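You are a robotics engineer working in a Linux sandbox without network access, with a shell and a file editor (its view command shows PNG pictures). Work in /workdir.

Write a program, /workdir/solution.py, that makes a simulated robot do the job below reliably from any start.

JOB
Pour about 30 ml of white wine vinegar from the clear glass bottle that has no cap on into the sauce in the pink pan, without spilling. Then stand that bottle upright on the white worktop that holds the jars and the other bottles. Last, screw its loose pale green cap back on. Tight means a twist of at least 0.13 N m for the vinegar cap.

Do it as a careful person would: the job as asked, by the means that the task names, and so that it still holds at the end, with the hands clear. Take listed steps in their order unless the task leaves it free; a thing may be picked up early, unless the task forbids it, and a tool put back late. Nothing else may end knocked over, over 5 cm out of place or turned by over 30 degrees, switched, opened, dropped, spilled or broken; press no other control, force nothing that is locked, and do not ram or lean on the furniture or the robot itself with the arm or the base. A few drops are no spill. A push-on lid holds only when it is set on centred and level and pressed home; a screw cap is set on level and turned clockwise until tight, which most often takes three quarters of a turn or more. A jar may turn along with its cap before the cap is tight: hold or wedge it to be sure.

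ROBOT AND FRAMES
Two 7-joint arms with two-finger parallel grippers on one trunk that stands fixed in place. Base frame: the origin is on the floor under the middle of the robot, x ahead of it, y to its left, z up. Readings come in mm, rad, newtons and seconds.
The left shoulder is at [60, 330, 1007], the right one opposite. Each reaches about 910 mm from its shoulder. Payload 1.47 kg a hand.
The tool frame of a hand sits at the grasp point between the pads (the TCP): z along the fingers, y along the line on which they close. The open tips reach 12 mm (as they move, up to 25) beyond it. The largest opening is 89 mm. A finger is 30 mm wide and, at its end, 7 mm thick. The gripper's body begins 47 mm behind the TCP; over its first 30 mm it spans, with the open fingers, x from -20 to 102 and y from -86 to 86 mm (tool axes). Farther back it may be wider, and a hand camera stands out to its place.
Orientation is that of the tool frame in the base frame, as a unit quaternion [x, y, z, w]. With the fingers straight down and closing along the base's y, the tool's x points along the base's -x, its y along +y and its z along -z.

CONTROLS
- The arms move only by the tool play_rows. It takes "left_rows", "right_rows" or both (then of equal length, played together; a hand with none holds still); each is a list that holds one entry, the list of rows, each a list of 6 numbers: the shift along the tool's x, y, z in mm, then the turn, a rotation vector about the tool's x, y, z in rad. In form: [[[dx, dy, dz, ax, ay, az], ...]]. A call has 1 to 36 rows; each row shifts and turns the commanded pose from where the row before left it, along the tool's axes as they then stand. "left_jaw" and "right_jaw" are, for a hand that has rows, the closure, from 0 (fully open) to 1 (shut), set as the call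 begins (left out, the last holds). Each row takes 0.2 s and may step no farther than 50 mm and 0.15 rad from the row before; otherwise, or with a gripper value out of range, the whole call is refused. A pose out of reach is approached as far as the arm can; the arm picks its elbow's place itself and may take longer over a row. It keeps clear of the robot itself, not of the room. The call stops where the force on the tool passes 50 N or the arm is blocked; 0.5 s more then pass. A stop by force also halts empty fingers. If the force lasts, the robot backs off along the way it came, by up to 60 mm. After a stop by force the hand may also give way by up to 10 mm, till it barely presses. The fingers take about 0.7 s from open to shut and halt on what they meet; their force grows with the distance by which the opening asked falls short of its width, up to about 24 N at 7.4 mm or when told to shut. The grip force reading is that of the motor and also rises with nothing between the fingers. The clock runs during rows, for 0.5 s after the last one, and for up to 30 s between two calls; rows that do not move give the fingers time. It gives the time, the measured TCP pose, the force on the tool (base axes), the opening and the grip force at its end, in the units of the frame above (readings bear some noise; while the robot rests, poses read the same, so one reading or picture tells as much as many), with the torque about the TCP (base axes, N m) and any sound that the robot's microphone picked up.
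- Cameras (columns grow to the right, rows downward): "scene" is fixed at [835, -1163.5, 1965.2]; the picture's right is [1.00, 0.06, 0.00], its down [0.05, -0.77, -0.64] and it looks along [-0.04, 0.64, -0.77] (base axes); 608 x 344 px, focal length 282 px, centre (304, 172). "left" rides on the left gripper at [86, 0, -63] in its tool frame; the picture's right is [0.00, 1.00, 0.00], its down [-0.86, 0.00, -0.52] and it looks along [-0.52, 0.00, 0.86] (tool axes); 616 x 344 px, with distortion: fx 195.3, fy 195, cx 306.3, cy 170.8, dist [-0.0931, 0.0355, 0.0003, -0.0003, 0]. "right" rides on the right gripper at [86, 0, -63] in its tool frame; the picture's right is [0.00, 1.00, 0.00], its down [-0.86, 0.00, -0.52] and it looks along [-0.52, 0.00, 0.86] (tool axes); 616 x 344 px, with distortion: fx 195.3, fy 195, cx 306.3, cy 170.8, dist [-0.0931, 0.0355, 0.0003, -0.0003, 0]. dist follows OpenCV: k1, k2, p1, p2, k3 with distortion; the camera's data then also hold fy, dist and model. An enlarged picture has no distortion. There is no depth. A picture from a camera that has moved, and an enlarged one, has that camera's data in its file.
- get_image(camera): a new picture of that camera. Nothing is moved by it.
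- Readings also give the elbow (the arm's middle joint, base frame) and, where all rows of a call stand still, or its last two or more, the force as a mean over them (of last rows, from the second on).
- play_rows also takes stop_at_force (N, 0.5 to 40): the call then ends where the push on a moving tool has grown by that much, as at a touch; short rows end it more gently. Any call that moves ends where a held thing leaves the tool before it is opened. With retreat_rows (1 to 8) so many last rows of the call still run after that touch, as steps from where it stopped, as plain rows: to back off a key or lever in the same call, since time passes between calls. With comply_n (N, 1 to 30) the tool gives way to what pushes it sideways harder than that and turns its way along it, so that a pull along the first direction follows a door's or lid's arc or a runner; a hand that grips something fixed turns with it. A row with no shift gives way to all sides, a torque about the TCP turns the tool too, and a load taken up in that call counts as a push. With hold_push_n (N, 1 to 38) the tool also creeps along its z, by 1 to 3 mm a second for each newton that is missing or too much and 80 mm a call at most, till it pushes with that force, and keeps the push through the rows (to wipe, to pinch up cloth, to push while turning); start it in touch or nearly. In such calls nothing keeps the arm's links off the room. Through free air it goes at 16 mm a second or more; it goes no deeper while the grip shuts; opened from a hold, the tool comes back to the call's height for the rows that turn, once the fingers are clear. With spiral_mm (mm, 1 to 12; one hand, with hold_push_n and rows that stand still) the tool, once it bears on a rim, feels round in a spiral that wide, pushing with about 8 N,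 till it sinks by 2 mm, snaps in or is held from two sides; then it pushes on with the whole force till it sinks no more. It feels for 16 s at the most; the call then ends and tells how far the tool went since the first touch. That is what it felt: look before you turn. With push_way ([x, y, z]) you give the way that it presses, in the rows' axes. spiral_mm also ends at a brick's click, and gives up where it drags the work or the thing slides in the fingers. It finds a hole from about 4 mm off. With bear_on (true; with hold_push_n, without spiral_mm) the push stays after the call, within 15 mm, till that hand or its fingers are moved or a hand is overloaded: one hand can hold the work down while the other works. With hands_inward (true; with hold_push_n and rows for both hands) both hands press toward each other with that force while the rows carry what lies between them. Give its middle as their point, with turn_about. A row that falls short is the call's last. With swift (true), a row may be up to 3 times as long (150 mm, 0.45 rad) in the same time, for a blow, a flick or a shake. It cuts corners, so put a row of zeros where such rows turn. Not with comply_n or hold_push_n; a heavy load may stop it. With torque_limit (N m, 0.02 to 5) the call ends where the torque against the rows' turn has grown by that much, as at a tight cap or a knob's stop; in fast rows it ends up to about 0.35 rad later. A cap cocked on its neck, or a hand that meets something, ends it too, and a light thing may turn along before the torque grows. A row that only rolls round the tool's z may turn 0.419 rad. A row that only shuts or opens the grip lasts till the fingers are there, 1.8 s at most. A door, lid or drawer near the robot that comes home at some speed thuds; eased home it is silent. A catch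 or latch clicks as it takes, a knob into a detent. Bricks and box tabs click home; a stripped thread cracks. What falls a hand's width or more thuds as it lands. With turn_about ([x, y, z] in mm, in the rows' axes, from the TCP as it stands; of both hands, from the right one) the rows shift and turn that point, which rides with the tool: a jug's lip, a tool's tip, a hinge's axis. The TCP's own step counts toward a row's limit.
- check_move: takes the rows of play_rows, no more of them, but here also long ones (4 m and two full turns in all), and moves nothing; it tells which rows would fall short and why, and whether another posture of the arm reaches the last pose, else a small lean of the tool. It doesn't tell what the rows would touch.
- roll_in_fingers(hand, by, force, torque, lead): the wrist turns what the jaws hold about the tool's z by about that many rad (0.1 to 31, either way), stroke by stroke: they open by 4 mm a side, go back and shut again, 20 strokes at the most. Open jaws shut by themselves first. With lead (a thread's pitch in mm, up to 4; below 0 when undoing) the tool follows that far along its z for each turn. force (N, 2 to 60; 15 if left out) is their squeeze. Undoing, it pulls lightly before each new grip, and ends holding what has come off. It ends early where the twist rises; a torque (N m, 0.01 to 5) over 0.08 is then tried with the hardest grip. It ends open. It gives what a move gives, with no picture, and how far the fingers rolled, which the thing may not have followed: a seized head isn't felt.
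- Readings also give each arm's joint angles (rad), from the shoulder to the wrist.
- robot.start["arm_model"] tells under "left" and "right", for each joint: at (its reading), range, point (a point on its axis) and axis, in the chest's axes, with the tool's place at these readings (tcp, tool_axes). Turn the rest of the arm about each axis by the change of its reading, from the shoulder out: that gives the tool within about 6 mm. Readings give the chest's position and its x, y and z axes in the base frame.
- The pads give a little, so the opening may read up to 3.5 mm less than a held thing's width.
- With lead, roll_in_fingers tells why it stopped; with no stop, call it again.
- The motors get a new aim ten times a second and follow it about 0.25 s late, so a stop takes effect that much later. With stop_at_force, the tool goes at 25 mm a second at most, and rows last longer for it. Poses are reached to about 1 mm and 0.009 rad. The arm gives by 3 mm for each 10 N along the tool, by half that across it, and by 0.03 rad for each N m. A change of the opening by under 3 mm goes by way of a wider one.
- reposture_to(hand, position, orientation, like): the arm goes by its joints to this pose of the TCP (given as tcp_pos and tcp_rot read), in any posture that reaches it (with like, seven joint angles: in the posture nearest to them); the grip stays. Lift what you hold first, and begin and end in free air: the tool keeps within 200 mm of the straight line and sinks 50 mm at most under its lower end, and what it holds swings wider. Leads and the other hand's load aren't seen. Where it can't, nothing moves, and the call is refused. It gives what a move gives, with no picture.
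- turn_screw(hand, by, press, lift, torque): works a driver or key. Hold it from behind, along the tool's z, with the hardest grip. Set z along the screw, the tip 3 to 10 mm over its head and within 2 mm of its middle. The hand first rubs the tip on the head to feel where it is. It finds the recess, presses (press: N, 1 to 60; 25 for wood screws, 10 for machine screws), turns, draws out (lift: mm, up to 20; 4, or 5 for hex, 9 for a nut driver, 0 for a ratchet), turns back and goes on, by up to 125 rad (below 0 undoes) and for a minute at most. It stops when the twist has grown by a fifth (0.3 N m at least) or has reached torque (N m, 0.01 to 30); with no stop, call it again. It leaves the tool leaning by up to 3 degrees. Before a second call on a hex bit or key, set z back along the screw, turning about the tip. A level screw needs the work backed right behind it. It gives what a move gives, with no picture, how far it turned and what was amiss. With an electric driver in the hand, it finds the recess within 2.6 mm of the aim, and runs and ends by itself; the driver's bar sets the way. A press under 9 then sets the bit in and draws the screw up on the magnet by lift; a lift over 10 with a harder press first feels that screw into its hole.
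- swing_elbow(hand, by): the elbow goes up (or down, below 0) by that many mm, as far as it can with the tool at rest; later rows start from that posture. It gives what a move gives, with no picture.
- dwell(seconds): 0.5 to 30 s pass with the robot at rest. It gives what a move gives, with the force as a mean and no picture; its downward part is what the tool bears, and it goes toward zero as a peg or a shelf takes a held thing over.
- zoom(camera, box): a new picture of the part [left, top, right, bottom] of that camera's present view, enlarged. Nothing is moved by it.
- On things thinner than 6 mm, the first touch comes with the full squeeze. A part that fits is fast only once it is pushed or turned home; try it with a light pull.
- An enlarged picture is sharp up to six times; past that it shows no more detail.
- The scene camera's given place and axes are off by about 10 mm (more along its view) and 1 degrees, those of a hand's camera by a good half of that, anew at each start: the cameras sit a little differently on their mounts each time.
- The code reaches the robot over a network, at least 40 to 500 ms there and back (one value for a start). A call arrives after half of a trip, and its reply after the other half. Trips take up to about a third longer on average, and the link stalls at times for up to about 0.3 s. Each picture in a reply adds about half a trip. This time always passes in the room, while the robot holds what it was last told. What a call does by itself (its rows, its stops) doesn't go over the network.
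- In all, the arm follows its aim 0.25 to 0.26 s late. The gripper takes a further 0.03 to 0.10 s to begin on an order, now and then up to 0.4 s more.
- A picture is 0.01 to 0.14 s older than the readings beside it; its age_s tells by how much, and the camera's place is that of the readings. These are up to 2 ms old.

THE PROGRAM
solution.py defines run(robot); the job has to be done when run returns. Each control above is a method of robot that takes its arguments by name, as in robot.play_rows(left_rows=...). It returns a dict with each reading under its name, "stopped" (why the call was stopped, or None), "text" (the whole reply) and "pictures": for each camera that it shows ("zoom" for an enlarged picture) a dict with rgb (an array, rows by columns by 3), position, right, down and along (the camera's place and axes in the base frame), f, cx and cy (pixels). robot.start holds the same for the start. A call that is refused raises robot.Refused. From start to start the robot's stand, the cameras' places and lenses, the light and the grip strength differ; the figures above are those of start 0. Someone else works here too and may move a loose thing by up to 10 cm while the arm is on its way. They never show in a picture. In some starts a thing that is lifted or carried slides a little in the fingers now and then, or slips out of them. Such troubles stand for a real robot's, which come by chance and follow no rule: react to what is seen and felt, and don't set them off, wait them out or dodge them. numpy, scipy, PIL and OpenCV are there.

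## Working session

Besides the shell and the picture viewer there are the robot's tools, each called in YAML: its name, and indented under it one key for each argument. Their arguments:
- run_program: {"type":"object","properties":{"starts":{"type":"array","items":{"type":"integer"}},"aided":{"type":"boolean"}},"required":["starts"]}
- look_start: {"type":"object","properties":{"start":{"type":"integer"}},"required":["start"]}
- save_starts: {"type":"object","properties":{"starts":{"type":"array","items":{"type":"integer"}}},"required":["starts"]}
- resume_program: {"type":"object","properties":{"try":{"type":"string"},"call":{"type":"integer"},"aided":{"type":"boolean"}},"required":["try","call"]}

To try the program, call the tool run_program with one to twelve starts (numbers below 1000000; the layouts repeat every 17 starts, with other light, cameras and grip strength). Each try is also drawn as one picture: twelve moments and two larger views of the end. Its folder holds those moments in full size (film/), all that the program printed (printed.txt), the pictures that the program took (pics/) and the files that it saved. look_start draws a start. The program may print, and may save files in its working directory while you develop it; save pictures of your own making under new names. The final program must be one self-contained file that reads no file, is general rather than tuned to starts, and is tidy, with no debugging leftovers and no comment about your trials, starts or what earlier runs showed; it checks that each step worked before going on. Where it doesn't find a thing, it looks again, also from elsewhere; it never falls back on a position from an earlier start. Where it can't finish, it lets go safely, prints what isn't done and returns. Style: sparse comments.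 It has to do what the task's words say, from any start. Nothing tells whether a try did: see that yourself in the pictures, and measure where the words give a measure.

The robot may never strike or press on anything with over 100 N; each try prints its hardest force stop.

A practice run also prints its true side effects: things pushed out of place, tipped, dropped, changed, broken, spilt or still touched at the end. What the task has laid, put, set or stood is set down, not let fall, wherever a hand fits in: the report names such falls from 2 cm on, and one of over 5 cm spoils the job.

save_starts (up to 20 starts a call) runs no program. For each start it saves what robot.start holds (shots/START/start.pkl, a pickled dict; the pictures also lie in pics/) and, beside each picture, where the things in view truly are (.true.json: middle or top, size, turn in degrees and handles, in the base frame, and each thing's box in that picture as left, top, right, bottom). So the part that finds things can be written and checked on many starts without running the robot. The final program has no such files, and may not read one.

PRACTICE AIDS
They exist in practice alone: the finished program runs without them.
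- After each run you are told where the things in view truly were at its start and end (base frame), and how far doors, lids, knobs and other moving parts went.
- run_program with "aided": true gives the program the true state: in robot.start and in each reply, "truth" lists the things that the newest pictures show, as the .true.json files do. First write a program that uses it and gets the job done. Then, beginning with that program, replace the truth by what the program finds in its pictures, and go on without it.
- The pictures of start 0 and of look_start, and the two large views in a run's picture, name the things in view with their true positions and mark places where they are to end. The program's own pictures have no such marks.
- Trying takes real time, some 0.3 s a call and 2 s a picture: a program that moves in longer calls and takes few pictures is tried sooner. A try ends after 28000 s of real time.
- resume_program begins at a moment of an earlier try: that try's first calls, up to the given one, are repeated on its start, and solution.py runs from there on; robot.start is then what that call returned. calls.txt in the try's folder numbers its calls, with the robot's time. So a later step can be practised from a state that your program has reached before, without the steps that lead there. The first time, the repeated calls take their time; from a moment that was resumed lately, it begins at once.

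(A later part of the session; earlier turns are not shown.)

run_program:
  starts: [40,41,42,43,44,45,46,47,51,52,54,55]
  aided: false

```text
start 40: the program ran to its end; ended at 338 s after 102 calls; force stops 0; side effects: none; picture: runs/015_start40/film.png
truly, at the start (base frame, mm): vinegar bottle middle [442.0, 172.0, 998.0], turned -59.0 degrees; saute pan middle [617.0, 317.0, 950.0], turned -139.0 degrees; second worktop top [838.0, -433.0, 910.0], turned -90.0 degrees; vinegar cap middle [580.0, -50.0, 918.0], turned -90.0 degrees; garlic powder lid middle [680.0, -155.0, 1002.0], turned -102.0 degrees; ground ginger lid middle [710.0, -75.0, 1016.0], turned -82.0 degrees; teaspoon measure middle [584.0, -209.0, 913.0], turned -78.0 degrees; front right burner knob middle [421.0, 90.0, 838.0], turned to 0.0 degrees (shut 0.0, open 160.0); garlic powder jar middle [680.0, -155.0, 958.0], turned -102.0 degrees; ground ginger jar middle [710.0, -75.0, 965.0], turned -82.0 degrees; rear right burner knob middle [421.0, 195.0, 838.0], turned to 0.0 degrees (shut 0.0, open 160.0); measuring spoon middle [531.0, 389.0, 918.0], turned -55.0 degrees; garlic bulb middle [680.0, -255.0, 936.0], turned -90.0 degrees
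truly, at the end (base frame, mm): vinegar bottle middle [585.0, -82.0, 993.0], turned -100.0 degrees; saute pan middle [617.0, 317.0, 950.0], turned -139.0 degrees; second worktop top [838.0, -433.0, 910.0], turned -90.0 degrees; vinegar cap middle [585.0, -82.0, 1071.0], turned -90.0 degrees; teaspoon measure middle [584.0, -209.0, 913.0], turned -78.0 degrees; garlic powder jar middle [680.0, -155.0, 958.0], turned -102.0 degrees; garlic powder lid middle [680.0, -155.0, 1002.0], turned -102.0 degrees; ground ginger jar middle [710.0, -75.0, 965.0], turned -82.0 degrees; ground ginger lid middle [710.0, -75.0, 1016.0], turned -82.0 degrees; front right burner knob middle [421.0, 90.0, 838.0], turned to 0.0 degrees (shut 0.0, open 160.0); garlic bulb middle [680.0, -255.0, 936.0], turned -90.0 degrees; tablespoon measure middle [570.0, -348.0, 914.0], turned -85.0 degrees; rear right burner knob middle [421.0, 195.0, 838.0], turned to 0.0 degrees (shut 0.0, open 160.0); maple syrup bottle middle [825.0, -100.0, 1001.0], turned -80.0 degrees; maple syrup cap middle [825.0, -100.0, 1088.0], turned -80.0 degrees; second top drawer middle [776.0, -218.0, 788.0], slid to 0.0 (shut 0.0, open 475.0)
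truly, parts that move: front right burner knob turns from 0 (shut) to 160 (open) degrees: 0 at the start, 0 to 0 on the way, 0 at the end; rear right burner knob turns from 0 (shut) to 160 (open) degrees: 0 at the start, 0 to 0 on the way, 0 at the end; oven knob turns from 0 (shut) to 240 (open) degrees: 0 at the start, 0 to 0 on the way, 0 at the end; second top drawer slides from 0 (shut) to 475 (open) mm: 0 at the start, 0 to 0 on the way, 0 at the end
Poured about 29 ml.
Done.

start 41: the program ran to its end; ended at 438 s after 134 calls; force stops 0; side effects: none; picture: runs/015_start41/film.png
truly, at the start (base frame, mm): vinegar bottle middle [392.0, 172.0, 998.0], turned -59.0 degrees; saute pan middle [567.0, 317.0, 950.0], turned -139.0 degrees; second worktop top [788.0, -433.0, 910.0], turned -90.0 degrees; vinegar cap middle [530.0, -50.0, 918.0], turned -90.0 degrees; garlic powder lid middle [630.0, -155.0, 1002.0], turned -102.0 degrees; ground ginger lid middle [660.0, -75.0, 1016.0], turned -82.0 degrees; teaspoon measure middle [534.0, -209.0, 913.0], turned -78.0 degrees; garlic powder jar middle [630.0, -155.0, 958.0], turned -102.0 degrees; ground ginger jar middle [660.0, -75.0, 965.0], turned -82.0 degrees; front right burner knob middle [371.0, 90.0, 838.0], turned to 0.0 degrees (shut 0.0, open 160.0); garlic bulb middle [630.0, -255.0, 936.0], turned -90.0 degrees; measuring spoon middle [481.0, 389.0, 918.0], turned -55.0 degrees; maple syrup cap middle [775.0, -100.0, 1088.0], turned -80.0 degrees; rear right burner knob middle [371.0, 195.0, 838.0], turned to 0.0 degrees (shut 0.0, open 160.0); tablespoon measure middle [520.0, -348.0, 914.0], turned -85.0 degrees; maple syrup bottle middle [775.0, -100.0, 1001.0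], turned -80.0 degrees
truly, at the end (base frame, mm): vinegar bottle middle [552.0, -63.0, 993.0], turned -101.0 degrees; saute pan middle [567.0, 317.0, 950.0], turned -139.0 degrees; second worktop top [788.0, -433.0, 910.0], turned -90.0 degrees; vinegar cap middle [552.0, -63.0, 1071.0], turned -93.0 degrees; teaspoon measure middle [534.0, -209.0, 913.0], turned -78.0 degrees; garlic powder lid middle [630.0, -155.0, 1002.0], turned -102.0 degrees; garlic powder jar middle [630.0, -155.0, 958.0], turned -102.0 degrees; ground ginger jar middle [660.0, -75.0, 965.0], turned -82.0 degrees; ground ginger lid middle [660.0, -75.0, 1016.0], turned -82.0 degrees; front right burner knob middle [371.0, 90.0, 838.0], turned to 0.0 degrees (shut 0.0, open 160.0); garlic bulb middle [630.0, -255.0, 936.0], turned -90.0 degrees; tablespoon measure middle [520.0, -348.0, 914.0], turned -85.0 degrees; rear right burner knob middle [371.0, 195.0, 838.0], turned to 0.0 degrees (shut 0.0, open 160.0); maple syrup bottle middle [775.0, -100.0, 1001.0], turned -80.0 degrees; maple syrup cap middle [775.0, -100.0, 1088.0], turned -80.0 degrees; second top drawer middle [726.0, -218.0, 788.0], slid to 0.0 (shut 0.0, open 475.0)
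truly, parts that move: front right burner knob turns from 0 (shut) to 160 (open) degrees: 0 at the start, 0 to 0 on the way, 0 at the end; rear right burner knob turns from 0 (shut) to 160 (open) degrees: 0 at the start, 0 to 0 on the way, 0 at the end; oven knob turns from 0 (shut) to 240 (open) degrees: 0 at the start, 0 to 0 on the way, 0 at the end; second top drawer slides from 0 (shut) to 475 (open) mm: 0 at the start, 0 to 0 on the way, 0 at the end
Setback: the open vinegar bottle has been moved
Setback: the open vinegar bottle has been moved
Poured about 31 ml.
Done.

start 42: the program ran to its end; ended at 338 s after 105 calls; force stops 0; side effects: none; picture: runs/015_start42/film.png
truly, at the start (base frame, mm): vinegar bottle middle [442.0, 122.0, 998.0], turned -59.0 degrees; saute pan middle [617.0, 267.0, 950.0], turned -139.0 degrees; second worktop top [838.0, -483.0, 910.0], turned -90.0 degrees; vinegar cap middle [580.0, -100.0, 918.0], turned -90.0 degrees; garlic powder lid middle [680.0, -205.0, 1002.0], turned -102.0 degrees; teaspoon measure middle [584.0, -259.0, 913.0], turned -78.0 degrees; ground ginger lid middle [710.0, -125.0, 1016.0], turned -82.0 degrees; front right burner knob middle [421.0, 40.0, 838.0], turned to 0.0 degrees (shut 0.0, open 160.0); garlic powder jar middle [680.0, -205.0, 958.0], turned -102.0 degrees; ground ginger jar middle [710.0, -125.0, 965.0], turned -82.0 degrees; garlic bulb middle [680.0, -305.0, 936.0], turned -90.0 degrees; rear right burner knob middle [421.0, 145.0, 838.0], turned to 0.0 degrees (shut 0.0, open 160.0); tablespoon measure middle [570.0, -398.0, 914.0], turned -85.0 degrees
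truly, at the end (base frame, mm): vinegar bottle middle [606.0, -119.0, 993.0], turned -101.0 degrees; saute pan middle [617.0, 267.0, 950.0], turned -139.0 degrees; second worktop top [838.0, -483.0, 910.0], turned -90.0 degrees; vinegar cap middle [606.0, -119.0, 1071.0], turned -81.0 degrees; teaspoon measure middle [584.0, -259.0, 913.0], turned -78.0 degrees; garlic powder jar middle [680.0, -205.0, 958.0], turned -102.0 degrees; garlic powder lid middle [680.0, -205.0, 1002.0], turned -102.0 degrees; ground ginger jar middle [710.0, -125.0, 965.0], turned -82.0 degrees; ground ginger lid middle [710.0, -125.0, 1016.0], turned -82.0 degrees; front right burner knob middle [421.0, 40.0, 838.0], turned to 0.0 degrees (shut 0.0, open 160.0); garlic bulb middle [680.0, -305.0, 936.0], turned -90.0 degrees; tablespoon measure middle [570.0, -398.0, 914.0], turned -85.0 degrees; maple syrup bottle middle [825.0, -150.0, 1001.0], turned -80.0 degrees; rear right burner knob middle [421.0, 145.0, 838.0], turned to 0.0 degrees (shut 0.0, open 160.0); maple syrup cap middle [825.0, -150.0, 1088.0], turned -80.0 degrees; second top drawer middle [776.0, -268.0, 788.0], slid to 0.0 (shut 0.0, open 475.0)
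truly, parts that move: front right burner knob turns from 0 (shut) to 160 (open) degrees: 0 at the start, 0 to 0 on the way, 0 at the end; rear right burner knob turns from 0 (shut) to 160 (open) degrees: 0 at the start, 0 to 0 on the way, 0 at the end; oven knob turns from 0 (shut) to 240 (open) degrees: 0 at the start, 0 to 0 on the way, 0 at the end; second top drawer slides from 0 (shut) to 475 (open) mm: 0 at the start, 0 to 0 on the way, 0 at the end
Poured about 32 ml.
Done.

start 43: the program ran to its end; ended at 343 s after 103 calls; force stops 0; side effects: none; picture: runs/015_start43/film.png
truly, at the start (base frame, mm): vinegar bottle middle [442.0, 172.0, 998.0], turned -59.0 degrees; saute pan middle [617.0, 317.0, 950.0], turned -139.0 degrees; second worktop top [838.0, -433.0, 910.0], turned -90.0 degrees; vinegar cap middle [580.0, -50.0, 918.0], turned -90.0 degrees
truly, at the end (base frame, mm): vinegar bottle middle [590.0, -83.0, 993.0], turned -100.0 degrees; saute pan middle [617.0, 317.0, 950.0], turned -139.0 degrees; second worktop top [838.0, -433.0, 910.0], turned -90.0 degrees; vinegar cap middle [590.0, -83.0, 1071.0], turned -91.0 degrees; teaspoon measure middle [584.0, -209.0, 913.0], turned -78.0 degrees; garlic powder lid middle [680.0, -155.0, 1002.0], turned -102.0 degrees; garlic powder jar middle [680.0, -155.0, 958.0], turned -102.0 degrees; ground ginger jar middle [710.0, -75.0, 965.0], turned -82.0 degrees; ground ginger lid middle [710.0, -75.0, 1016.0], turned -82.0 degrees; front right burner knob middle [421.0, 90.0, 838.0], turned to 0.0 degrees (shut 0.0, open 160.0); garlic bulb middle [680.0, -255.0, 936.0], turned -90.0 degrees; tablespoon measure middle [570.0, -348.0, 914.0], turned -85.0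 degrees; maple syrup bottle middle [825.0, -100.0, 1001.0], turned -80.0 degrees; rear right burner knob middle [421.0, 195.0, 838.0], turned to 0.0 degrees (shut 0.0, open 160.0); maple syrup cap middle [825.0, -100.0, 1088.0], turned -80.0 degrees; second top drawer middle [776.0, -218.0, 788.0], slid to 0.0 (shut 0.0, open 475.0)
truly, parts that move: rear right burner knob turns from 0 (shut) to 160 (open) degrees: 0 at the start, 0 to 0 on the way, 0 at the end; front right burner knob turns from 0 (shut) to 160 (open) degrees: 0 at the start, 0 to 0 on the way, 0 at the end; oven knob turns from 0 (shut) to 240 (open) degrees: 0 at the start, 0 to 0 on the way, 0 at the end; second top drawer slides from 0 (shut) to 475 (open) mm: 0 at the start, 0 to 0 on the way, 0 at the end
Poured about 32 ml.
Done.

start 44: the program ran to its end; ended at 384 s after 104 calls; force stops 0; side effects: none; picture: runs/015_start44/film.png
truly, at the start (base frame, mm): vinegar bottle middle [392.0, 172.0, 998.0], turned -59.0 degrees; saute pan middle [567.0, 317.0, 950.0], turned -139.0 degrees; second worktop top [788.0, -433.0, 910.0], turned -90.0 degrees; ground ginger lid middle [660.0, -75.0, 1016.0], turned -82.0 degrees; garlic powder lid middle [630.0, -155.0, 1002.0], turned -102.0 degrees; vinegar cap middle [530.0, -50.0, 918.0], turned -90.0 degrees; measuring spoon middle [481.0, 389.0, 918.0], turned -55.0 degrees; rear right burner knob middle [371.0, 195.0, 838.0], turned to 0.0 degrees (shut 0.0, open 160.0); front right burner knob middle [371.0, 90.0, 838.0], turned to 0.0 degrees (shut 0.0, open 160.0); garlic powder jar middle [630.0, -155.0, 958.0], turned -102.0 degrees; ground ginger jar middle [660.0, -75.0, 965.0], turned -82.0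 degrees; teaspoon measure middle [534.0, -209.0, 913.0], turned -78.0 degrees; maple syrup cap middle [775.0, -100.0, 1088.0], turned -80.0 degrees; chilli paste middle [635.0, 246.0, 925.0]
truly, at the end (base frame, mm): vinegar bottle middle [551.0, -67.0, 993.0], turned -100.0 degrees; saute pan middle [567.0, 317.0, 950.0], turned -139.0 degrees; second worktop top [788.0, -433.0, 910.0], turned -90.0 degrees; vinegar cap middle [551.0, -67.0, 1071.0], turned -90.0 degrees; teaspoon measure middle [534.0, -209.0, 913.0], turned -78.0 degrees; garlic powder jar middle [630.0, -155.0, 958.0], turned -102.0 degrees; garlic powder lid middle [630.0, -155.0, 1002.0], turned -102.0 degrees; ground ginger jar middle [660.0, -75.0, 965.0], turned -82.0 degrees; ground ginger lid middle [660.0, -75.0, 1016.0], turned -82.0 degrees; front right burner knob middle [371.0, 90.0, 838.0], turned to 0.0 degrees (shut 0.0, open 160.0); garlic bulb middle [630.0, -255.0, 936.0], turned -90.0 degrees; tablespoon measure middle [520.0, -348.0, 914.0], turned -85.0 degrees; rear right burner knob middle [371.0, 195.0, 838.0], turned to 0.0 degrees (shut 0.0, open 160.0); maple syrup bottle middle [775.0, -100.0, 1001.0], turned -80.0 degrees; maple syrup cap middle [775.0, -100.0, 1088.0], turned -80.0 degrees; second top drawer middle [726.0, -218.0, 788.0], slid to 0.0 (shut 0.0, open 475.0)
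truly, parts that move: rear right burner knob turns from 0 (shut) to 160 (open) degrees: 0 at the start, 0 to 0 on the way, 0 at the end; front right burner knob turns from 0 (shut) to 160 (open) degrees: 0 at the start, 0 to 0 on the way, 0 at the end; oven knob turns from 0 (shut) to 240 (open) degrees: 0 at the start, 0 to 0 on the way, 0 at the end; second top drawer slides from 0 (shut) to 475 (open) mm: 0 at the start, 0 to 0 on the way, 0 at the end
Poured about 30 ml.
Done.

start 45: the program ran to its end; ended at 338 s after 101 calls; force stops 0; side effects: none; picture: runs/015_start45/film.png
truly, at the start (base frame, mm): vinegar bottle middle [442.0, 122.0, 998.0], turned -59.0 degrees; saute pan middle [617.0, 267.0, 950.0], turned -139.0 degrees; second worktop top [838.0, -483.0, 910.0], turned -90.0 degrees; measuring spoon middle [531.0, 339.0, 918.0], turned -55.0 degrees; rear right burner knob middle [421.0, 145.0, 838.0], turned to 0.0 degrees (shut 0.0, open 160.0); vinegar cap middle [580.0, -100.0, 918.0], turned -90.0 degrees; front right burner knob middle [421.0, 40.0, 838.0], turned to 0.0 degrees (shut 0.0, open 160.0)
truly, at the end (base frame, mm): vinegar bottle middle [597.0, -121.0, 993.0], turned -101.0 degrees; saute pan middle [617.0, 267.0, 950.0], turned -139.0 degrees; second worktop top [838.0, -483.0, 910.0], turned -90.0 degrees; vinegar cap middle [597.0, -121.0, 1071.0], turned -97.0 degrees; teaspoon measure middle [584.0, -259.0, 913.0], turned -78.0 degrees; garlic powder jar middle [680.0, -205.0, 958.0], turned -102.0 degrees; garlic powder lid middle [680.0, -205.0, 1002.0], turned -102.0 degrees; ground ginger jar middle [710.0, -125.0, 965.0], turned -82.0 degrees; ground ginger lid middle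 [710.0, -125.0, 1016.0], turned -82.0 degrees; front right burner knob middle [421.0, 40.0, 838.0], turned to 0.0 degrees (shut 0.0, open 160.0); garlic bulb middle [680.0, -305.0, 936.0], turned -90.0 degrees; tablespoon measure middle [570.0, -398.0, 914.0], turned -85.0 degrees; rear right burner knob middle [421.0, 145.0, 838.0], turned to 0.0 degrees (shut 0.0, open 160.0); maple syrup bottle middle [825.0, -150.0, 1001.0], turned -80.0 degrees; maple syrup cap middle [825.0, -150.0, 1088.0], turned -80.0 degrees; second top drawer middle [776.0, -268.0, 788.0], slid to 0.0 (shut 0.0, open 475.0)
truly, parts that move: rear right burner knob turns from 0 (shut) to 160 (open) degrees: 0 at the start, 0 to 0 on the way, 0 at the end; front right burner knob turns from 0 (shut) to 160 (open) degrees: 0 at the start, 0 to 0 on the way, 0 at the end; oven knob turns from 0 (shut) to 240 (open) degrees: 0 at the start, 0 to 0 on the way, 0 at the end; second top drawer slides from 0 (shut) to 475 (open) mm: 0 at the start, 0 to 0 on the way, 0 at the end
Poured about 29 ml.
Done.

start 46: the program ran to its end; ended at 357 s after 100 calls; force stops 0; side effects: none; picture: runs/015_start46/film.png
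truly, at the start (base frame, mm): vinegar bottle middle [442.0, 122.0, 998.0], turned -59.0 degrees; saute pan middle [617.0, 267.0, 950.0], turned -139.0 degrees; second worktop top [838.0, -483.0, 910.0], turned -90.0 degrees; measuring spoon middle [531.0, 339.0, 918.0], turned -55.0 degrees; vinegar cap middle [580.0, -100.0, 918.0], turned -90.0 degrees; garlic powder lid middle [680.0, -205.0, 1002.0], turned -102.0 degrees; rear right burner knob middle [421.0, 145.0, 838.0], turned to 0.0 degrees (shut 0.0, open 160.0); ground ginger lid middle [710.0, -125.0, 1016.0], turned -82.0 degrees; teaspoon measure middle [584.0, -259.0, 913.0], turned -78.0 degrees; chilli paste middle [685.0, 196.0, 925.0]; garlic powder jar middle [680.0, -205.0, 958.0], turned -102.0 degrees; front right burner knob middle [421.0, 40.0, 838.0], turned to 0.0 degrees (shut 0.0, open 160.0); ground ginger jar middle [710.0, -125.0, 965.0], turned -82.0 degrees; oven knob middle [421.0, 440.0, 838.0], turned to 0.0 degrees (shut 0.0, open 240.0)
truly, at the end (base frame, mm): vinegar bottle middle [601.0, -116.0, 993.0], turned -101.0 degrees; saute pan middle [617.0, 267.0, 950.0], turned -139.0 degrees; second worktop top [838.0, -483.0, 910.0], turned -90.0 degrees; vinegar cap middle [601.0, -116.0, 1071.0], turned -95.0 degrees; teaspoon measure middle [584.0, -259.0, 913.0], turned -78.0 degrees; garlic powder jar middle [680.0, -205.0, 958.0], turned -102.0 degrees; garlic powder lid middle [680.0, -205.0, 1002.0], turned -102.0 degrees; ground ginger jar middle [710.0, -125.0, 965.0], turned -82.0 degrees; ground ginger lid middle [710.0, -125.0, 1016.0], turned -82.0 degrees; front right burner knob middle [421.0, 40.0, 838.0], turned to 0.0 degrees (shut 0.0, open 160.0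); garlic bulb middle [680.0, -305.0, 936.0], turned -90.0 degrees; tablespoon measure middle [570.0, -398.0, 914.0], turned -85.0 degrees; rear right burner knob middle [421.0, 145.0, 838.0], turned to 0.0 degrees (shut 0.0, open 160.0); maple syrup bottle middle [825.0, -150.0, 1001.0], turned -80.0 degrees; second top drawer middle [776.0, -268.0, 788.0], slid to 0.0 (shut 0.0, open 475.0); chilli paste middle [685.0, 196.0, 925.0]
truly, parts that move: rear right burner knob turns from 0 (shut) to 160 (open) degrees: 0 at the start, 0 to 0 on the way, 0 at the end; front right burner knob turns from 0 (shut) to 160 (open) degrees: 0 at the start, 0 to 0 on the way, 0 at the end; oven knob turns from 0 (shut) to 240 (open) degrees: 0 at the start, 0 to 0 on the way, 0 at the end; second top drawer slides from 0 (shut) to 475 (open) mm: 0 at the start, 0 to 0 on the way, 0 at the end
Poured about 27 ml.
Done.

start 47: the program ran to its end; ended at 376 s after 102 calls; force stops 0; side effects: none; picture: runs/015_start47/film.png
truly, at the start (base frame, mm): vinegar bottle middle [442.0, 122.0, 998.0], turned -59.0 degrees; saute pan middle [617.0, 267.0, 950.0], turned -139.0 degrees; second worktop top [838.0, -483.0, 910.0], turned -90.0 degrees; vinegar cap middle [580.0, -100.0, 918.0], turned -90.0 degrees; garlic powder lid middle [680.0, -205.0, 1002.0], turned -102.0 degrees; ground ginger lid middle [710.0, -125.0, 1016.0], turned -82.0 degrees; teaspoon measure middle [584.0, -259.0, 913.0], turned -78.0 degrees; front right burner knob middle [421.0, 40.0, 838.0], turned to 0.0 degrees (shut 0.0, open 160.0); garlic powder jar middle [680.0, -205.0, 958.0], turned -102.0 degrees; ground ginger jar middle [710.0, -125.0, 965.0],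 turned -82.0 degrees; rear right burner knob middle [421.0, 145.0, 838.0], turned to 0.0 degrees (shut 0.0, open 160.0); garlic bulb middle [680.0, -305.0, 936.0], turned -90.0 degrees
truly, at the end (base frame, mm): vinegar bottle middle [602.0, -118.0, 993.0], turned -100.0 degrees; saute pan middle [617.0, 267.0, 950.0], turned -139.0 degrees; second worktop top [838.0, -483.0, 910.0], turned -90.0 degrees; vinegar cap middle [602.0, -118.0, 1071.0], turned -83.0 degrees; teaspoon measure middle [584.0, -259.0, 913.0], turned -78.0 degrees; garlic powder lid middle [680.0, -205.0, 1002.0], turned -102.0 degrees; garlic powder jar middle [680.0, -205.0, 958.0], turned -102.0 degrees; ground ginger jar middle [710.0, -125.0, 965.0], turned -82.0 degrees; ground ginger lid middle [710.0, -125.0, 1016.0], turned -82.0 degrees; front right burner knob middle [421.0, 40.0, 838.0], turned to 0.0 degrees (shut 0.0, open 160.0); garlic bulb middle [680.0, -305.0, 936.0], turned -90.0 degrees; tablespoon measure middle [570.0, -398.0, 914.0], turned -85.0 degrees; maple syrup bottle middle [825.0, -150.0, 1001.0], turned -80.0 degrees; rear right burner knob middle [421.0, 145.0, 838.0], turned to 0.0 degrees (shut 0.0, open 160.0); maple syrup cap middle [825.0, -150.0, 1088.0], turned -80.0 degrees; second top drawer middle [776.0, -268.0, 788.0], slid to 0.0 (shut 0.0, open 475.0)
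truly, parts that move: front right burner knob turns from 0 (shut) to 160 (open) degrees: 0 at the start, 0 to 0 on the way, 0 at the end; rear right burner knob turns from 0 (shut) to 160 (open) degrees: 0 at the start, 0 to 0 on the way, 0 at the end; oven knob turns from 0 (shut) to 240 (open) degrees: 0 at the start, 0 to 0 on the way, 0 at the end; second top drawer slides from 0 (shut) to 475 (open) mm: 0 at the start, 0 to 0 on the way, 0 at the end
Poured about 28 ml.
Done.

start 51: the program ran to its end; ended at 333 s after 104 calls; force stops 0; side effects: none; picture: runs/015_start51/film.png
truly, at the start (base frame, mm): vinegar bottle middle [442.0, 172.0, 998.0], turned -59.0 degrees; saute pan middle [617.0, 318.0, 950.0], turned -139.0 degrees; second worktop top [838.0, -433.0, 910.0], turned -90.0 degrees; vinegar cap middle [580.0, -50.0, 918.0], turned -90.0 degrees; garlic powder lid middle [680.0, -155.0, 1002.0], turned -102.0 degrees; ground ginger lid middle [710.0, -75.0, 1016.0], turned -82.0 degrees; teaspoon measure middle [584.0, -209.0, 913.0], turned -78.0 degrees; garlic powder jar middle [680.0, -155.0, 958.0], turned -102.0 degrees; ground ginger jar middle [710.0, -75.0, 965.0], turned -82.0 degrees; front right burner knob middle [421.0, 90.0, 838.0], turned to 0.0 degrees (shut 0.0, open 160.0)
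truly, at the end (base frame, mm): vinegar bottle middle [589.0, -81.0, 993.0], turned -100.0 degrees; saute pan middle [617.0, 318.0, 950.0], turned -139.0 degrees; second worktop top [838.0, -433.0, 910.0], turned -90.0 degrees; vinegar cap middle [589.0, -81.0, 1071.0], turned -91.0 degrees; teaspoon measure middle [584.0, -209.0, 913.0], turned -78.0 degrees; garlic powder jar middle [680.0, -155.0, 958.0], turned -102.0 degrees; garlic powder lid middle [680.0, -155.0, 1002.0], turned -102.0 degrees; ground ginger jar middle [710.0, -75.0, 965.0], turned -82.0 degrees; ground ginger lid middle [710.0, -75.0, 1016.0], turned -82.0 degrees; front right burner knob middle [421.0, 90.0, 838.0], turned to 0.0 degrees (shut 0.0, open 160.0); garlic bulb middle [680.0, -255.0, 936.0], turned -90.0 degrees; tablespoon measure middle [570.0, -348.0, 914.0], turned -85.0 degrees; rear right burner knob middle [421.0, 195.0, 838.0], turned to 0.0 degrees (shut 0.0, open 160.0); maple syrup bottle middle [825.0, -100.0, 1001.0], turned -80.0 degrees; maple syrup cap middle [825.0, -100.0, 1088.0], turned -80.0 degrees; second top drawer middle [776.0, -218.0, 788.0], slid to 0.0 (shut 0.0, open 475.0)
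truly, parts that move: front right burner knob turns from 0 (shut) to 160 (open) degrees: 0 at the start, 0 to 0 on the way, 0 at the end; rear right burner knob turns from 0 (shut) to 160 (open) degrees: 0 at the start, 0 to 0 on the way, 0 at the end; oven knob turns from 0 (shut) to 240 (open) degrees: 0 at the start, 0 to 0 on the way, 0 at the end; second top drawer slides from 0 (shut) to 475 (open) mm: 0 at the start, 0 to 0 on the way, 0 at the end
Poured about 29 ml.
Done.

start 52: the program ran to its end; ended at 358 s after 104 calls; force stops 0; side effects: none; picture: runs/015_start52/film.png
truly, at the start (base frame, mm): vinegar bottle middle [392.0, 172.0, 998.0], turned -59.0 degrees; saute pan middle [567.0, 317.0, 950.0], turned -139.0 degrees; second worktop top [788.0, -433.0, 910.0], turned -90.0 degrees; vinegar cap middle [530.0, -50.0, 918.0], turned -90.0 degrees; ground ginger lid middle [660.0, -75.0, 1016.0], turned -82.0 degrees; garlic powder lid middle [630.0, -155.0, 1002.0], turned -102.0 degrees; teaspoon measure middle [534.0, -209.0, 913.0], turned -78.0 degrees; garlic powder jar middle [630.0, -155.0, 958.0], turned -102.0 degrees; ground ginger jar middle [660.0, -75.0, 965.0], turned -82.0 degrees; front right burner knob middle [371.0, 90.0, 838.0], turned to 0.0 degrees (shut 0.0, open 160.0); measuring spoon middle [481.0, 389.0, 918.0], turned -55.0 degrees; maple syrup cap middle [775.0, -100.0, 1088.0], turned -80.0 degrees; garlic bulb middle [630.0, -255.0, 936.0], turned -90.0 degrees; rear right burner knob middle [371.0, 195.0, 838.0], turned to 0.0 degrees (shut 0.0, open 160.0); tablespoon measure middle [520.0, -348.0, 914.0], turned -85.0 degrees; maple syrup bottle middle [775.0, -100.0, 1001.0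], turned -80.0 degrees
truly, at the end (base frame, mm): vinegar bottle middle [549.0, -66.0, 993.0], turned -100.0 degrees; saute pan middle [567.0, 317.0, 950.0], turned -139.0 degrees; second worktop top [788.0, -433.0, 910.0], turned -90.0 degrees; vinegar cap middle [549.0, -66.0, 1071.0], turned -89.0 degrees; teaspoon measure middle [534.0, -209.0, 913.0], turned -78.0 degrees; garlic powder jar middle [630.0, -155.0, 958.0], turned -102.0 degrees; garlic powder lid middle [630.0, -155.0, 1002.0], turned -102.0 degrees; ground ginger jar middle [660.0, -75.0, 965.0], turned -82.0 degrees; ground ginger lid middle [660.0, -75.0, 1016.0], turned -82.0 degrees; front right burner knob middle [371.0, 90.0, 838.0], turned to 0.0 degrees (shut 0.0, open 160.0); garlic bulb middle [630.0, -255.0, 936.0], turned -90.0 degrees; tablespoon measure middle [520.0, -348.0, 914.0], turned -85.0 degrees; rear right burner knob middle [371.0, 195.0, 838.0], turned to 0.0 degrees (shut 0.0, open 160.0); maple syrup bottle middle [775.0, -100.0, 1001.0], turned -80.0 degrees; maple syrup cap middle [775.0, -100.0, 1088.0], turned -80.0 degrees; second top drawer middle [726.0, -218.0, 788.0], slid to 0.0 (shut 0.0, open 475.0)
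truly, parts that move: front right burner knob turns from 0 (shut) to 160 (open) degrees: 0 at the start, 0 to 0 on the way, 0 at the end; rear right burner knob turns from 0 (shut) to 160 (open) degrees: 0 at the start, 0 to 0 on the way, 0 at the end; oven knob turns from 0 (shut) to 240 (open) degrees: 0 at the start, 0 to 0 on the way, 0 at the end; second top drawer slides from 0 (shut) to 475 (open) mm: 0 at the start, 0 to 0 on the way, 0 at the end
Poured about 28 ml.
Done.

start 54: the program ran to its end; ended at 374 s after 116 calls; force stops 0; side effects: none; picture: runs/015_start54/film.png
truly, at the start (base frame, mm): vinegar bottle middle [442.0, 172.0, 998.0], turned -59.0 degrees; saute pan middle [617.0, 317.0, 950.0], turned -139.0 degrees; second worktop top [838.0, -433.0, 910.0], turned -90.0 degrees; vinegar cap middle [580.0, -50.0, 918.0], turned -90.0 degrees; garlic powder lid middle [680.0, -155.0, 1002.0], turned -102.0 degrees; ground ginger lid middle [710.0, -75.0, 1016.0], turned -82.0 degrees; teaspoon measure middle [584.0, -209.0, 913.0], turned -78.0 degrees; front right burner knob middle [421.0, 90.0, 838.0], turned to 0.0 degrees (shut 0.0, open 160.0); garlic powder jar middle [680.0, -155.0, 958.0], turned -102.0 degrees; ground ginger jar middle [710.0, -75.0, 965.0], turned -82.0 degrees; garlic bulb middle [680.0, -255.0, 936.0], turned -90.0 degrees; rear right burner knob middle [421.0, 195.0, 838.0], turned to 0.0 degrees (shut 0.0, open 160.0); tablespoon measure middle [570.0, -348.0, 914.0], turned -85.0 degrees
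truly, at the end (base frame, mm): vinegar bottle middle [588.0, -79.0, 993.0], turned -101.0 degrees; saute pan middle [617.0, 317.0, 950.0], turned -139.0 degrees; second worktop top [838.0, -433.0, 910.0], turned -90.0 degrees; vinegar cap middle [588.0, -79.0, 1071.0], turned -100.0 degrees; teaspoon measure middle [584.0, -209.0, 913.0], turned -78.0 degrees; garlic powder jar middle [680.0, -155.0, 958.0], turned -102.0 degrees; garlic powder lid middle [680.0, -155.0, 1002.0], turned -102.0 degrees; ground ginger jar middle [710.0, -75.0, 965.0], turned -82.0 degrees; ground ginger lid middle [710.0, -75.0, 1016.0], turned -82.0 degrees; front right burner knob middle [421.0, 90.0, 838.0], turned to 0.0 degrees (shut 0.0, open 160.0); garlic bulb middle [680.0, -255.0, 936.0], turned -90.0 degrees; tablespoon measure middle [570.0, -348.0, 914.0], turned -85.0 degrees; rear right burner knob middle [421.0, 195.0, 838.0], turned to 0.0 degrees (shut 0.0, open 160.0); maple syrup bottle middle [825.0, -100.0, 1001.0], turned -80.0 degrees; maple syrup cap middle [825.0, -100.0, 1088.0], turned -80.0 degrees; second top drawer middle [776.0, -218.0, 788.0], slid to 0.0 (shut 0.0, open 475.0)
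truly, parts that move: front right burner knob turns from 0 (shut) to 160 (open) degrees: 0 at the start, 0 to 0 on the way, 0 at the end; rear right burner knob turns from 0 (shut) to 160 (open) degrees: 0 at the start, 0 to 0 on the way, 0 at the end; oven knob turns from 0 (shut) to 240 (open) degrees: 0 at the start, 0 to 0 on the way, 0 at the end; second top drawer slides from 0 (shut) to 475 (open) mm: 0 at the start, 0 to 0 on the way, 0 at the end
Setback: the bottle has slipped
Poured about 28 ml.
Done.

start 55: the program ran to its end; ended at 363 s after 114 calls; force stops 0; side effects: none; picture: runs/015_start55/film.png
truly, at the start (base frame, mm): vinegar bottle middle [392.0, 172.0, 998.0], turned -59.0 degrees; saute pan middle [567.0, 318.0, 950.0], turned -139.0 degrees; second worktop top [788.0, -433.0, 910.0], turned -90.0 degrees; vinegar cap middle [530.0, -50.0, 918.0], turned -90.0 degrees; garlic powder lid middle [630.0, -155.0, 1002.0], turned -102.0 degrees; ground ginger lid middle [660.0, -75.0, 1016.0], turned -82.0 degrees
truly, at the end (base frame, mm): vinegar bottle middle [555.0, -65.0, 993.0], turned -101.0 degrees; saute pan middle [567.0, 318.0, 950.0], turned -139.0 degrees; second worktop top [788.0, -433.0, 910.0], turned -90.0 degrees; vinegar cap middle [555.0, -65.0, 1071.0], turned -98.0 degrees; teaspoon measure middle [534.0, -209.0, 913.0], turned -78.0 degrees; garlic powder jar middle [630.0, -155.0, 958.0], turned -102.0 degrees; garlic powder lid middle [630.0, -155.0, 1002.0], turned -102.0 degrees; ground ginger jar middle [660.0, -75.0, 965.0], turned -82.0 degrees; ground ginger lid middle [660.0, -75.0, 1016.0], turned -82.0 degrees; front right burner knob middle [371.0, 90.0, 838.0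], turned to 0.0 degrees (shut 0.0, open 160.0); garlic bulb middle [630.0, -255.0, 936.0], turned -90.0 degrees; tablespoon measure middle [520.0, -348.0, 914.0], turned -85.0 degrees; rear right burner knob middle [371.0, 195.0, 838.0], turned to 0.0 degrees (shut 0.0, open 160.0); maple syrup bottle middle [775.0, -100.0, 1001.0], turned -80.0 degrees; maple syrup cap middle [775.0, -100.0, 1088.0], turned -80.0 degrees; second top drawer middle [726.0, -218.0, 788.0], slid to 0.0 (shut 0.0, open 475.0)
truly, parts that move: rear right burner knob turns from 0 (shut) to 160 (open) degrees: 0 at the start, 0 to 0 on the way, 0 at the end; front right burner knob turns from 0 (shut) to 160 (open) degrees: 0 at the start, 0 to 0 on the way, 0 at the end; oven knob turns from 0 (shut) to 240 (open) degrees: 0 at the start, 0 to 0 on the way, 0 at the end; second top drawer slides from 0 (shut) to 475 (open) mm: 0 at the start, 0 to 0 on the way, 0 at the end
Setback: the bottle has slipped
Poured about 29 ml.
Done.
```

```bash
cd /workdir; head -75 runs/015_start41/log.txt | cut -c1-200; grep -h '^dose' runs/015_*/log.txt
```

```text
1 2.2 raise_right_hand>move r [ 431.9 -251.4 1179.9]  89.0 0.1 [ 0.5 -0.3 -0.2  1.7 -0.1  1.7 -2.9]  
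2 3.6 lift_bottle>grip_bottle>survey_stove>find>go_and_look>move l [ 400.1  200.  1230.7]  88.4 0.1 [ 1.2 -0.4 -0.5  1.7 -0.3  1.8 -2.3]  
3 pic 1 lift_bottle>grip_bottle>survey_stove>find>scan>view
4 pic 2 lift_bottle>grip_bottle>survey_stove>find>scan>inspect>view
      open vinegar bottle [380.5 170.  929.8] sup 0.71 tool [ 75.3 -27.2 292.3]  2.3s
5 pic 3 lift_bottle>grip_bottle>survey_stove>scan>view
6 pic 4 lift_bottle>grip_bottle>survey_stove>scan>inspect>view
      pan [620.3 240.4 993.3] sup 0.93 tool [-180.2    1.5  272. ]  0.2s
7 11.5 lift_bottle>grip_bottle>survey_stove>go_and_look>move l [ 379.9  169.  1164.1]  88.4 0.1 [ 0.9 -0.4 -0.3  1.8 -0.1  1.7 -0.9]  
8 15.3 lift_bottle>grip_bottle>survey_stove>survey>go_and_look>move l [ 381.4  171.1 1165.4]  88.4 0.1 [ 0.7 -0.4 -0.1  1.8 -0.   1.7  0.5]  
9 pic 5 lift_bottle>grip_bottle>survey_stove>survey>track>inspect>view
      open vinegar bottle [400.7 173.2 930.4] sup 0.66 tool [ 19.2  -4.4 235. ]  1.4s
10 23.9 lift_bottle>grip_bottle>survey_stove>survey>go_and_look>move l [ 379.5  170.1 1165. ]  88.4 0.2 [ 1.2 -0.4 -0.5  1.8 -0.2  1.7 -2.3]  
11 pic 6 lift_bottle>grip_bottle>survey_stove>survey>track>inspect>view
      open vinegar bottle [382.2 169.2 930.3] sup 0.80 tool [ -2.9  -2.2 234.7]  1.3s
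12 29.2 lift_bottle>grip_bottle>survey_stove>survey>go_and_look>move l [ 383.6  127.3 1153.1]  88.4 0.1 [ 1.   0.  -0.2  1.5 -0.4  2.  -0.8]  
13 pic 7 lift_bottle>grip_bottle>survey_stove>survey>track>inspect>view
      open vinegar bottle [366.   90.6 965.5] sup 0.48 tool [125.1  19.8 144.2]  2.8s
##### Setback: the open vinegar bottle has been moved
14 32.9 raise_right_hand>move r [ 429.2 -249.5 1180. ]  89.0 0.1 [ 0.5 -0.3 -0.2  1.7 -0.1  1.7 -2.9]  
15 36.7 lift_bottle>grip_bottle>survey_stove>find>go_and_look>move l [ 400.9  200.3 1230.4]  88.4 0.1 [ 1.2 -0.4 -0.5  1.7 -0.3  1.8 -2.3]  
16 pic 8 lift_bottle>grip_bottle>survey_stove>find>scan>view
17 pic 9 lift_bottle>grip_bottle>survey_stove>find>scan>inspect>view
      open vinegar bottle [380.6 170.2 930. ] sup 0.72 tool [ 76.5 -25.1 291.7]  2.8s
18 pic 10 lift_bottle>grip_bottle>survey_stove>scan>view
19 pic 11 lift_bottle>grip_bottle>survey_stove>scan>inspect>view
      pan [620.4 240.8 993.4] sup 0.93 tool [-179.1    2.1  271.8]  0.2s
20 45.1 lift_bottle>grip_bottle>survey_stove>go_and_look>move l [ 380.8  171.1 1164.6]  88.4 0.0 [ 0.9 -0.4 -0.3  1.8 -0.1  1.7 -0.9]  
21 48.9 lift_bottle>grip_bottle>survey_stove>survey>go_and_look>move l [ 380.   170.5 1165.1]  88.4 0.0 [ 0.7 -0.4 -0.1  1.8 -0.1  1.7  0.5]  
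22 pic 12 lift_bottle>grip_bottle>survey_stove>survey>track>inspect>view
      open vinegar bottle [400.9 173.  930.4] sup 0.65 tool [ 20.3  -2.1 234.8]  0.9s
23 57.0 lift_bottle>grip_bottle>survey_stove>survey>go_and_look>move l [ 379.3  170.2 1165.1]  88.4 0.1 [ 1.2 -0.4 -0.5  1.8 -0.2  1.7 -2.3]  
24 pic 13 lift_bottle>grip_bottle>survey_stove>survey>track>inspect>view
      open vinegar bottle [382.3 169.4 930.7] sup 0.79 tool [ -3.8  -0.4 234.4]  1.2s
25 62.3 lift_bottle>grip_bottle>survey_stove>survey>go_and_look>move l [ 383.4  127.5 1153.1]  88.4 0.0 [ 1.   0.  -0.2  1.5 -0.4  2.  -0.8]  
26 pic 14 lift_bottle>grip_bottle>survey_stove>survey>track>inspect>view
      open vinegar bottle [366.5  87.2 965.4] sup 0.47 tool [127.8  19.4 142.9]  2.5s
##### Setback: the open vinegar bottle has been moved
27 65.7 raise_right_hand>move r [ 430.5 -249.3 1179. ]  89.0 0.1 [ 0.5 -0.3 -0.2  1.7 -0.1  1.7 -2.9]  
28 69.5 lift_bottle>grip_bottle>survey_stove>find>go_and_look>move l [ 400.2  200.3 1231. ]  88.4 0.0 [ 1.2 -0.4 -0.5  1.7 -0.3  1.8 -2.3]  
29 pic 15 lift_bottle>grip_bottle>survey_stove>find>scan>view
30 pic 16 lift_bottle>grip_bottle>survey_stove>find>scan>inspect>view
      open vinegar bottle [380.4 170.1 930. ] sup 0.70 tool [ 76.3 -27.  292.1]  2.9s
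31 pic 17 lift_bottle>grip_bottle>survey_stove>scan>view
32 pic 18 lift_bottle>grip_bottle>survey_stove>scan>inspect>view
      pan [620.2 240.7 993.2] sup 0.93 tool [-179.4    0.3  272.8]  0.2s
33 78.2 lift_bottle>grip_bottle>survey_stove>go_and_look>move l [ 380.5  170.  1164.7]  88.4 0.0 [ 0.9 -0.4 -0.3  1.8 -0.1  1.7 -0.9]  
34 82.0 lift_bottle>grip_bottle>survey_stove>survey>go_and_look>move l [ 380.1  170.1 1164.8]  88.4 0.1 [ 0.6 -0.4 -0.1  1.8 -0.   1.7  0.5]  
35 pic 19 lift_bottle>grip_bottle>survey_stove>survey>track>inspect>view
      open vinegar bottle [401.  173.1 930.4] sup 0.66 tool [ 20.8  -4.9 234.4]  1.1s
36 90.2 lift_bottle>grip_bottle>survey_stove>survey>go_and_look>move l [ 380.6  170.1 1165.1]  88.4 0.0 [ 1.2 -0.4 -0.5  1.8 -0.2  1.7 -2.3]  
37 pic 20 lift_bottle>grip_bottle>survey_stove>survey>track>inspect>view
      open vinegar bottle [382.3 169.2 930.3] sup 0.77 tool [ -1.5  -1.6 234.8]  1.1s
38 95.4 lift_bottle>grip_bottle>survey_stove>survey>go_and_look>move l [ 383.4  126.6 1152.5]  88.4 0.1 [ 1.   0.  -0.2  1.5 -0.4  2.  -0.8]  
39 pic 21 lift_bottle>grip_bottle>survey_stove>survey>track>inspect>view
      open vinegar bottle [393.5 155.3 924.5] sup 0.81 tool [ 88.9 -12.4 211.8]  1.8s
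40 101.2 lift_bottle>grip_bottle>survey_stove>survey>go_and_look>move l [ 380.2  169.9 1166.3]  88.4 0.0 [ 0.8 -0.4 -0.3  1.8 -0.1  1.7  0.5]  
41 pic 22 lift_bottle>grip_bottle>survey_stove>survey>track>inspect>view
      open vinegar bottle [400.7 173.  930.2] sup 0.67 tool [ 20.   -1.9 236.2]  1.4s
   SURVEY [391.4 172.1 916.2]  [  1.5  -1.2  16.2 -12.8  -0.8  -6. ]
42 105.5 lift_bottle>grip_bottle>survey_stove>move l [ 301.7   90.3 1174.1]  88.4 0.0 [ 0.9 -0.4 -0.1  1.8 -0.1  1.7  0.8]  
43 108.1 lift_bottle>grip_bottle>survey_stove>reposture l [ 309.7   97.4 1074.3]  88.4 0.0 [ 2.5  0.  -1.1  2.3 -1.1  2.   2.4]  
44 pic 23 lift_bottle>grip_bottle>inspect>view
      open vinegar bottle [391.3 172.  915.2] sup 0.68 tool [-158.7    0.   111.2]  1.5s
45 111.5 lift_bottle>grip_bottle>move l [323.4 109.4 982.5]  88.4 0.0 [ 2.4  0.4 -1.1  2.4 -0.9  1.7  2.5]  
46 pic 24 lift_bottle>grip_bottle>track>inspect>view
      open vinegar bottle [392.2 172.  914.5] sup 0.76 tool [-68.3   0.6  92.8]  2.2s
47 115.0 lift_bottle>grip_bottle>move l [354.4 138.  981.7]  88.4 0.1 [ 2.4  0.3 -1.2  2.5 -1.   1.6  2.5]  
48 pic 25 lift_bottle>grip_bottle>track>inspect>view
      open vinegar bottle [392.6 172.8 915.2] sup 0.64 tool [-66.6   0.4  51.5]  1.4s
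49 117.8 lift_bottle>grip_bottle>move l [392.4 172.3 984.3]  88.4 0.0 [ 2.4  0.2 -1.3  2.5 -1.2  1.6  2.6]  
50 118.8 lift_bottle>grip_bottle>move>move l [393.5 172.7 983.9]  88.4 0.0 [ 2.4  0.2 -1.3  2.5 -1.2  1.6  2.5]  
51 pic 26 lift_bottle>grip_bottle>track>inspect>view
      open vinegar bottle [393.2 173.1 915.7] sup 0.57 tool [-68.2  -0.4  -0.1]  1.4s
52 122.1 lift_bottle>grip_bottle>set_jaw l [393.3 172.6 983.8]  50.8 25.7 [ 2.4  0.2 -1.3  2.5 -1.2  1.6  2.5]  
dose [np.float64(78.19437603307667), np.float64(78.19437603307667), np.float64(91.37291470243446), np.float64(92.49862900715706)] [304.8 305.8 284.4 276.2]
dose [np.float64(77.98715667483151), np.float64(77.98715667483151), np.float64(91.53280403643885), np.float64(92.28408708485843), np.float64(92.72306157417553)] [306.8 307.8 281.3 285.4 276.2]
dose [np.float64(77.98132728396271), np.float64(78.13647017646628), np.float64(91.59876686250813), np.float64(93.05559814341892)] [303.8 305.8 291.5 270.1]
dose [np.float64(77.58371903809909), np.float64(77.58371903809909), np.float64(91.4106044504474), np.float64(92.97114355677263)] [305.8 303.8 293.6 270.1]
dose [np.float64(77.86644734216691), np.float64(77.86644734216691), np.float64(91.62499052400223), np.float64(92.61891244266242)] [303.8 308.9 287.5 272.2]
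dose [np.float64(77.67699947263442), np.float64(77.67699947263442), np.float64(91.39401722192562), np.float64(92.92341252258056)] [299.7 304.8 295.6 273.2]
dose [np.float64(78.09150549782171), np.float64(78.09150549782171), np.float64(91.49795577579756), np.float64(92.64195684934245)] [302.8 304.8 288.5 280.3]
dose [np.float64(77.95543852317704), np.float64(77.95543852317704), np.float64(91.44009382403746), np.float64(92.6940730868513)] [307.8 303.8 292.6 279.3]
dose [np.float64(77.61044494468995), np.float64(77.61044494468995), np.float64(91.77351667273281), np.float64(92.61635560485519)] [302.8 305.8 280.3 279.3]
dose [np.float64(77.7981697238703), np.float64(77.7981697238703), np.float64(91.41566377304078), np.float64(92.49414254486709), np.float64(92.69582864050646)] [306.8 305.8 288.5 287.5 276.2]
dose [np.float64(77.88127905135092), np.float64(77.88127905135092), np.float64(91.56749248975122), np.float64(92.28308176216112)] [306.8 306.8 281.3 278.3]
dose [np.float64(77.68025753765123), np.float64(77.68025753765123), np.float64(91.52495946604883), np.float64(92.50343743589323)] [306.8 312.9 286.4 281.3]
```

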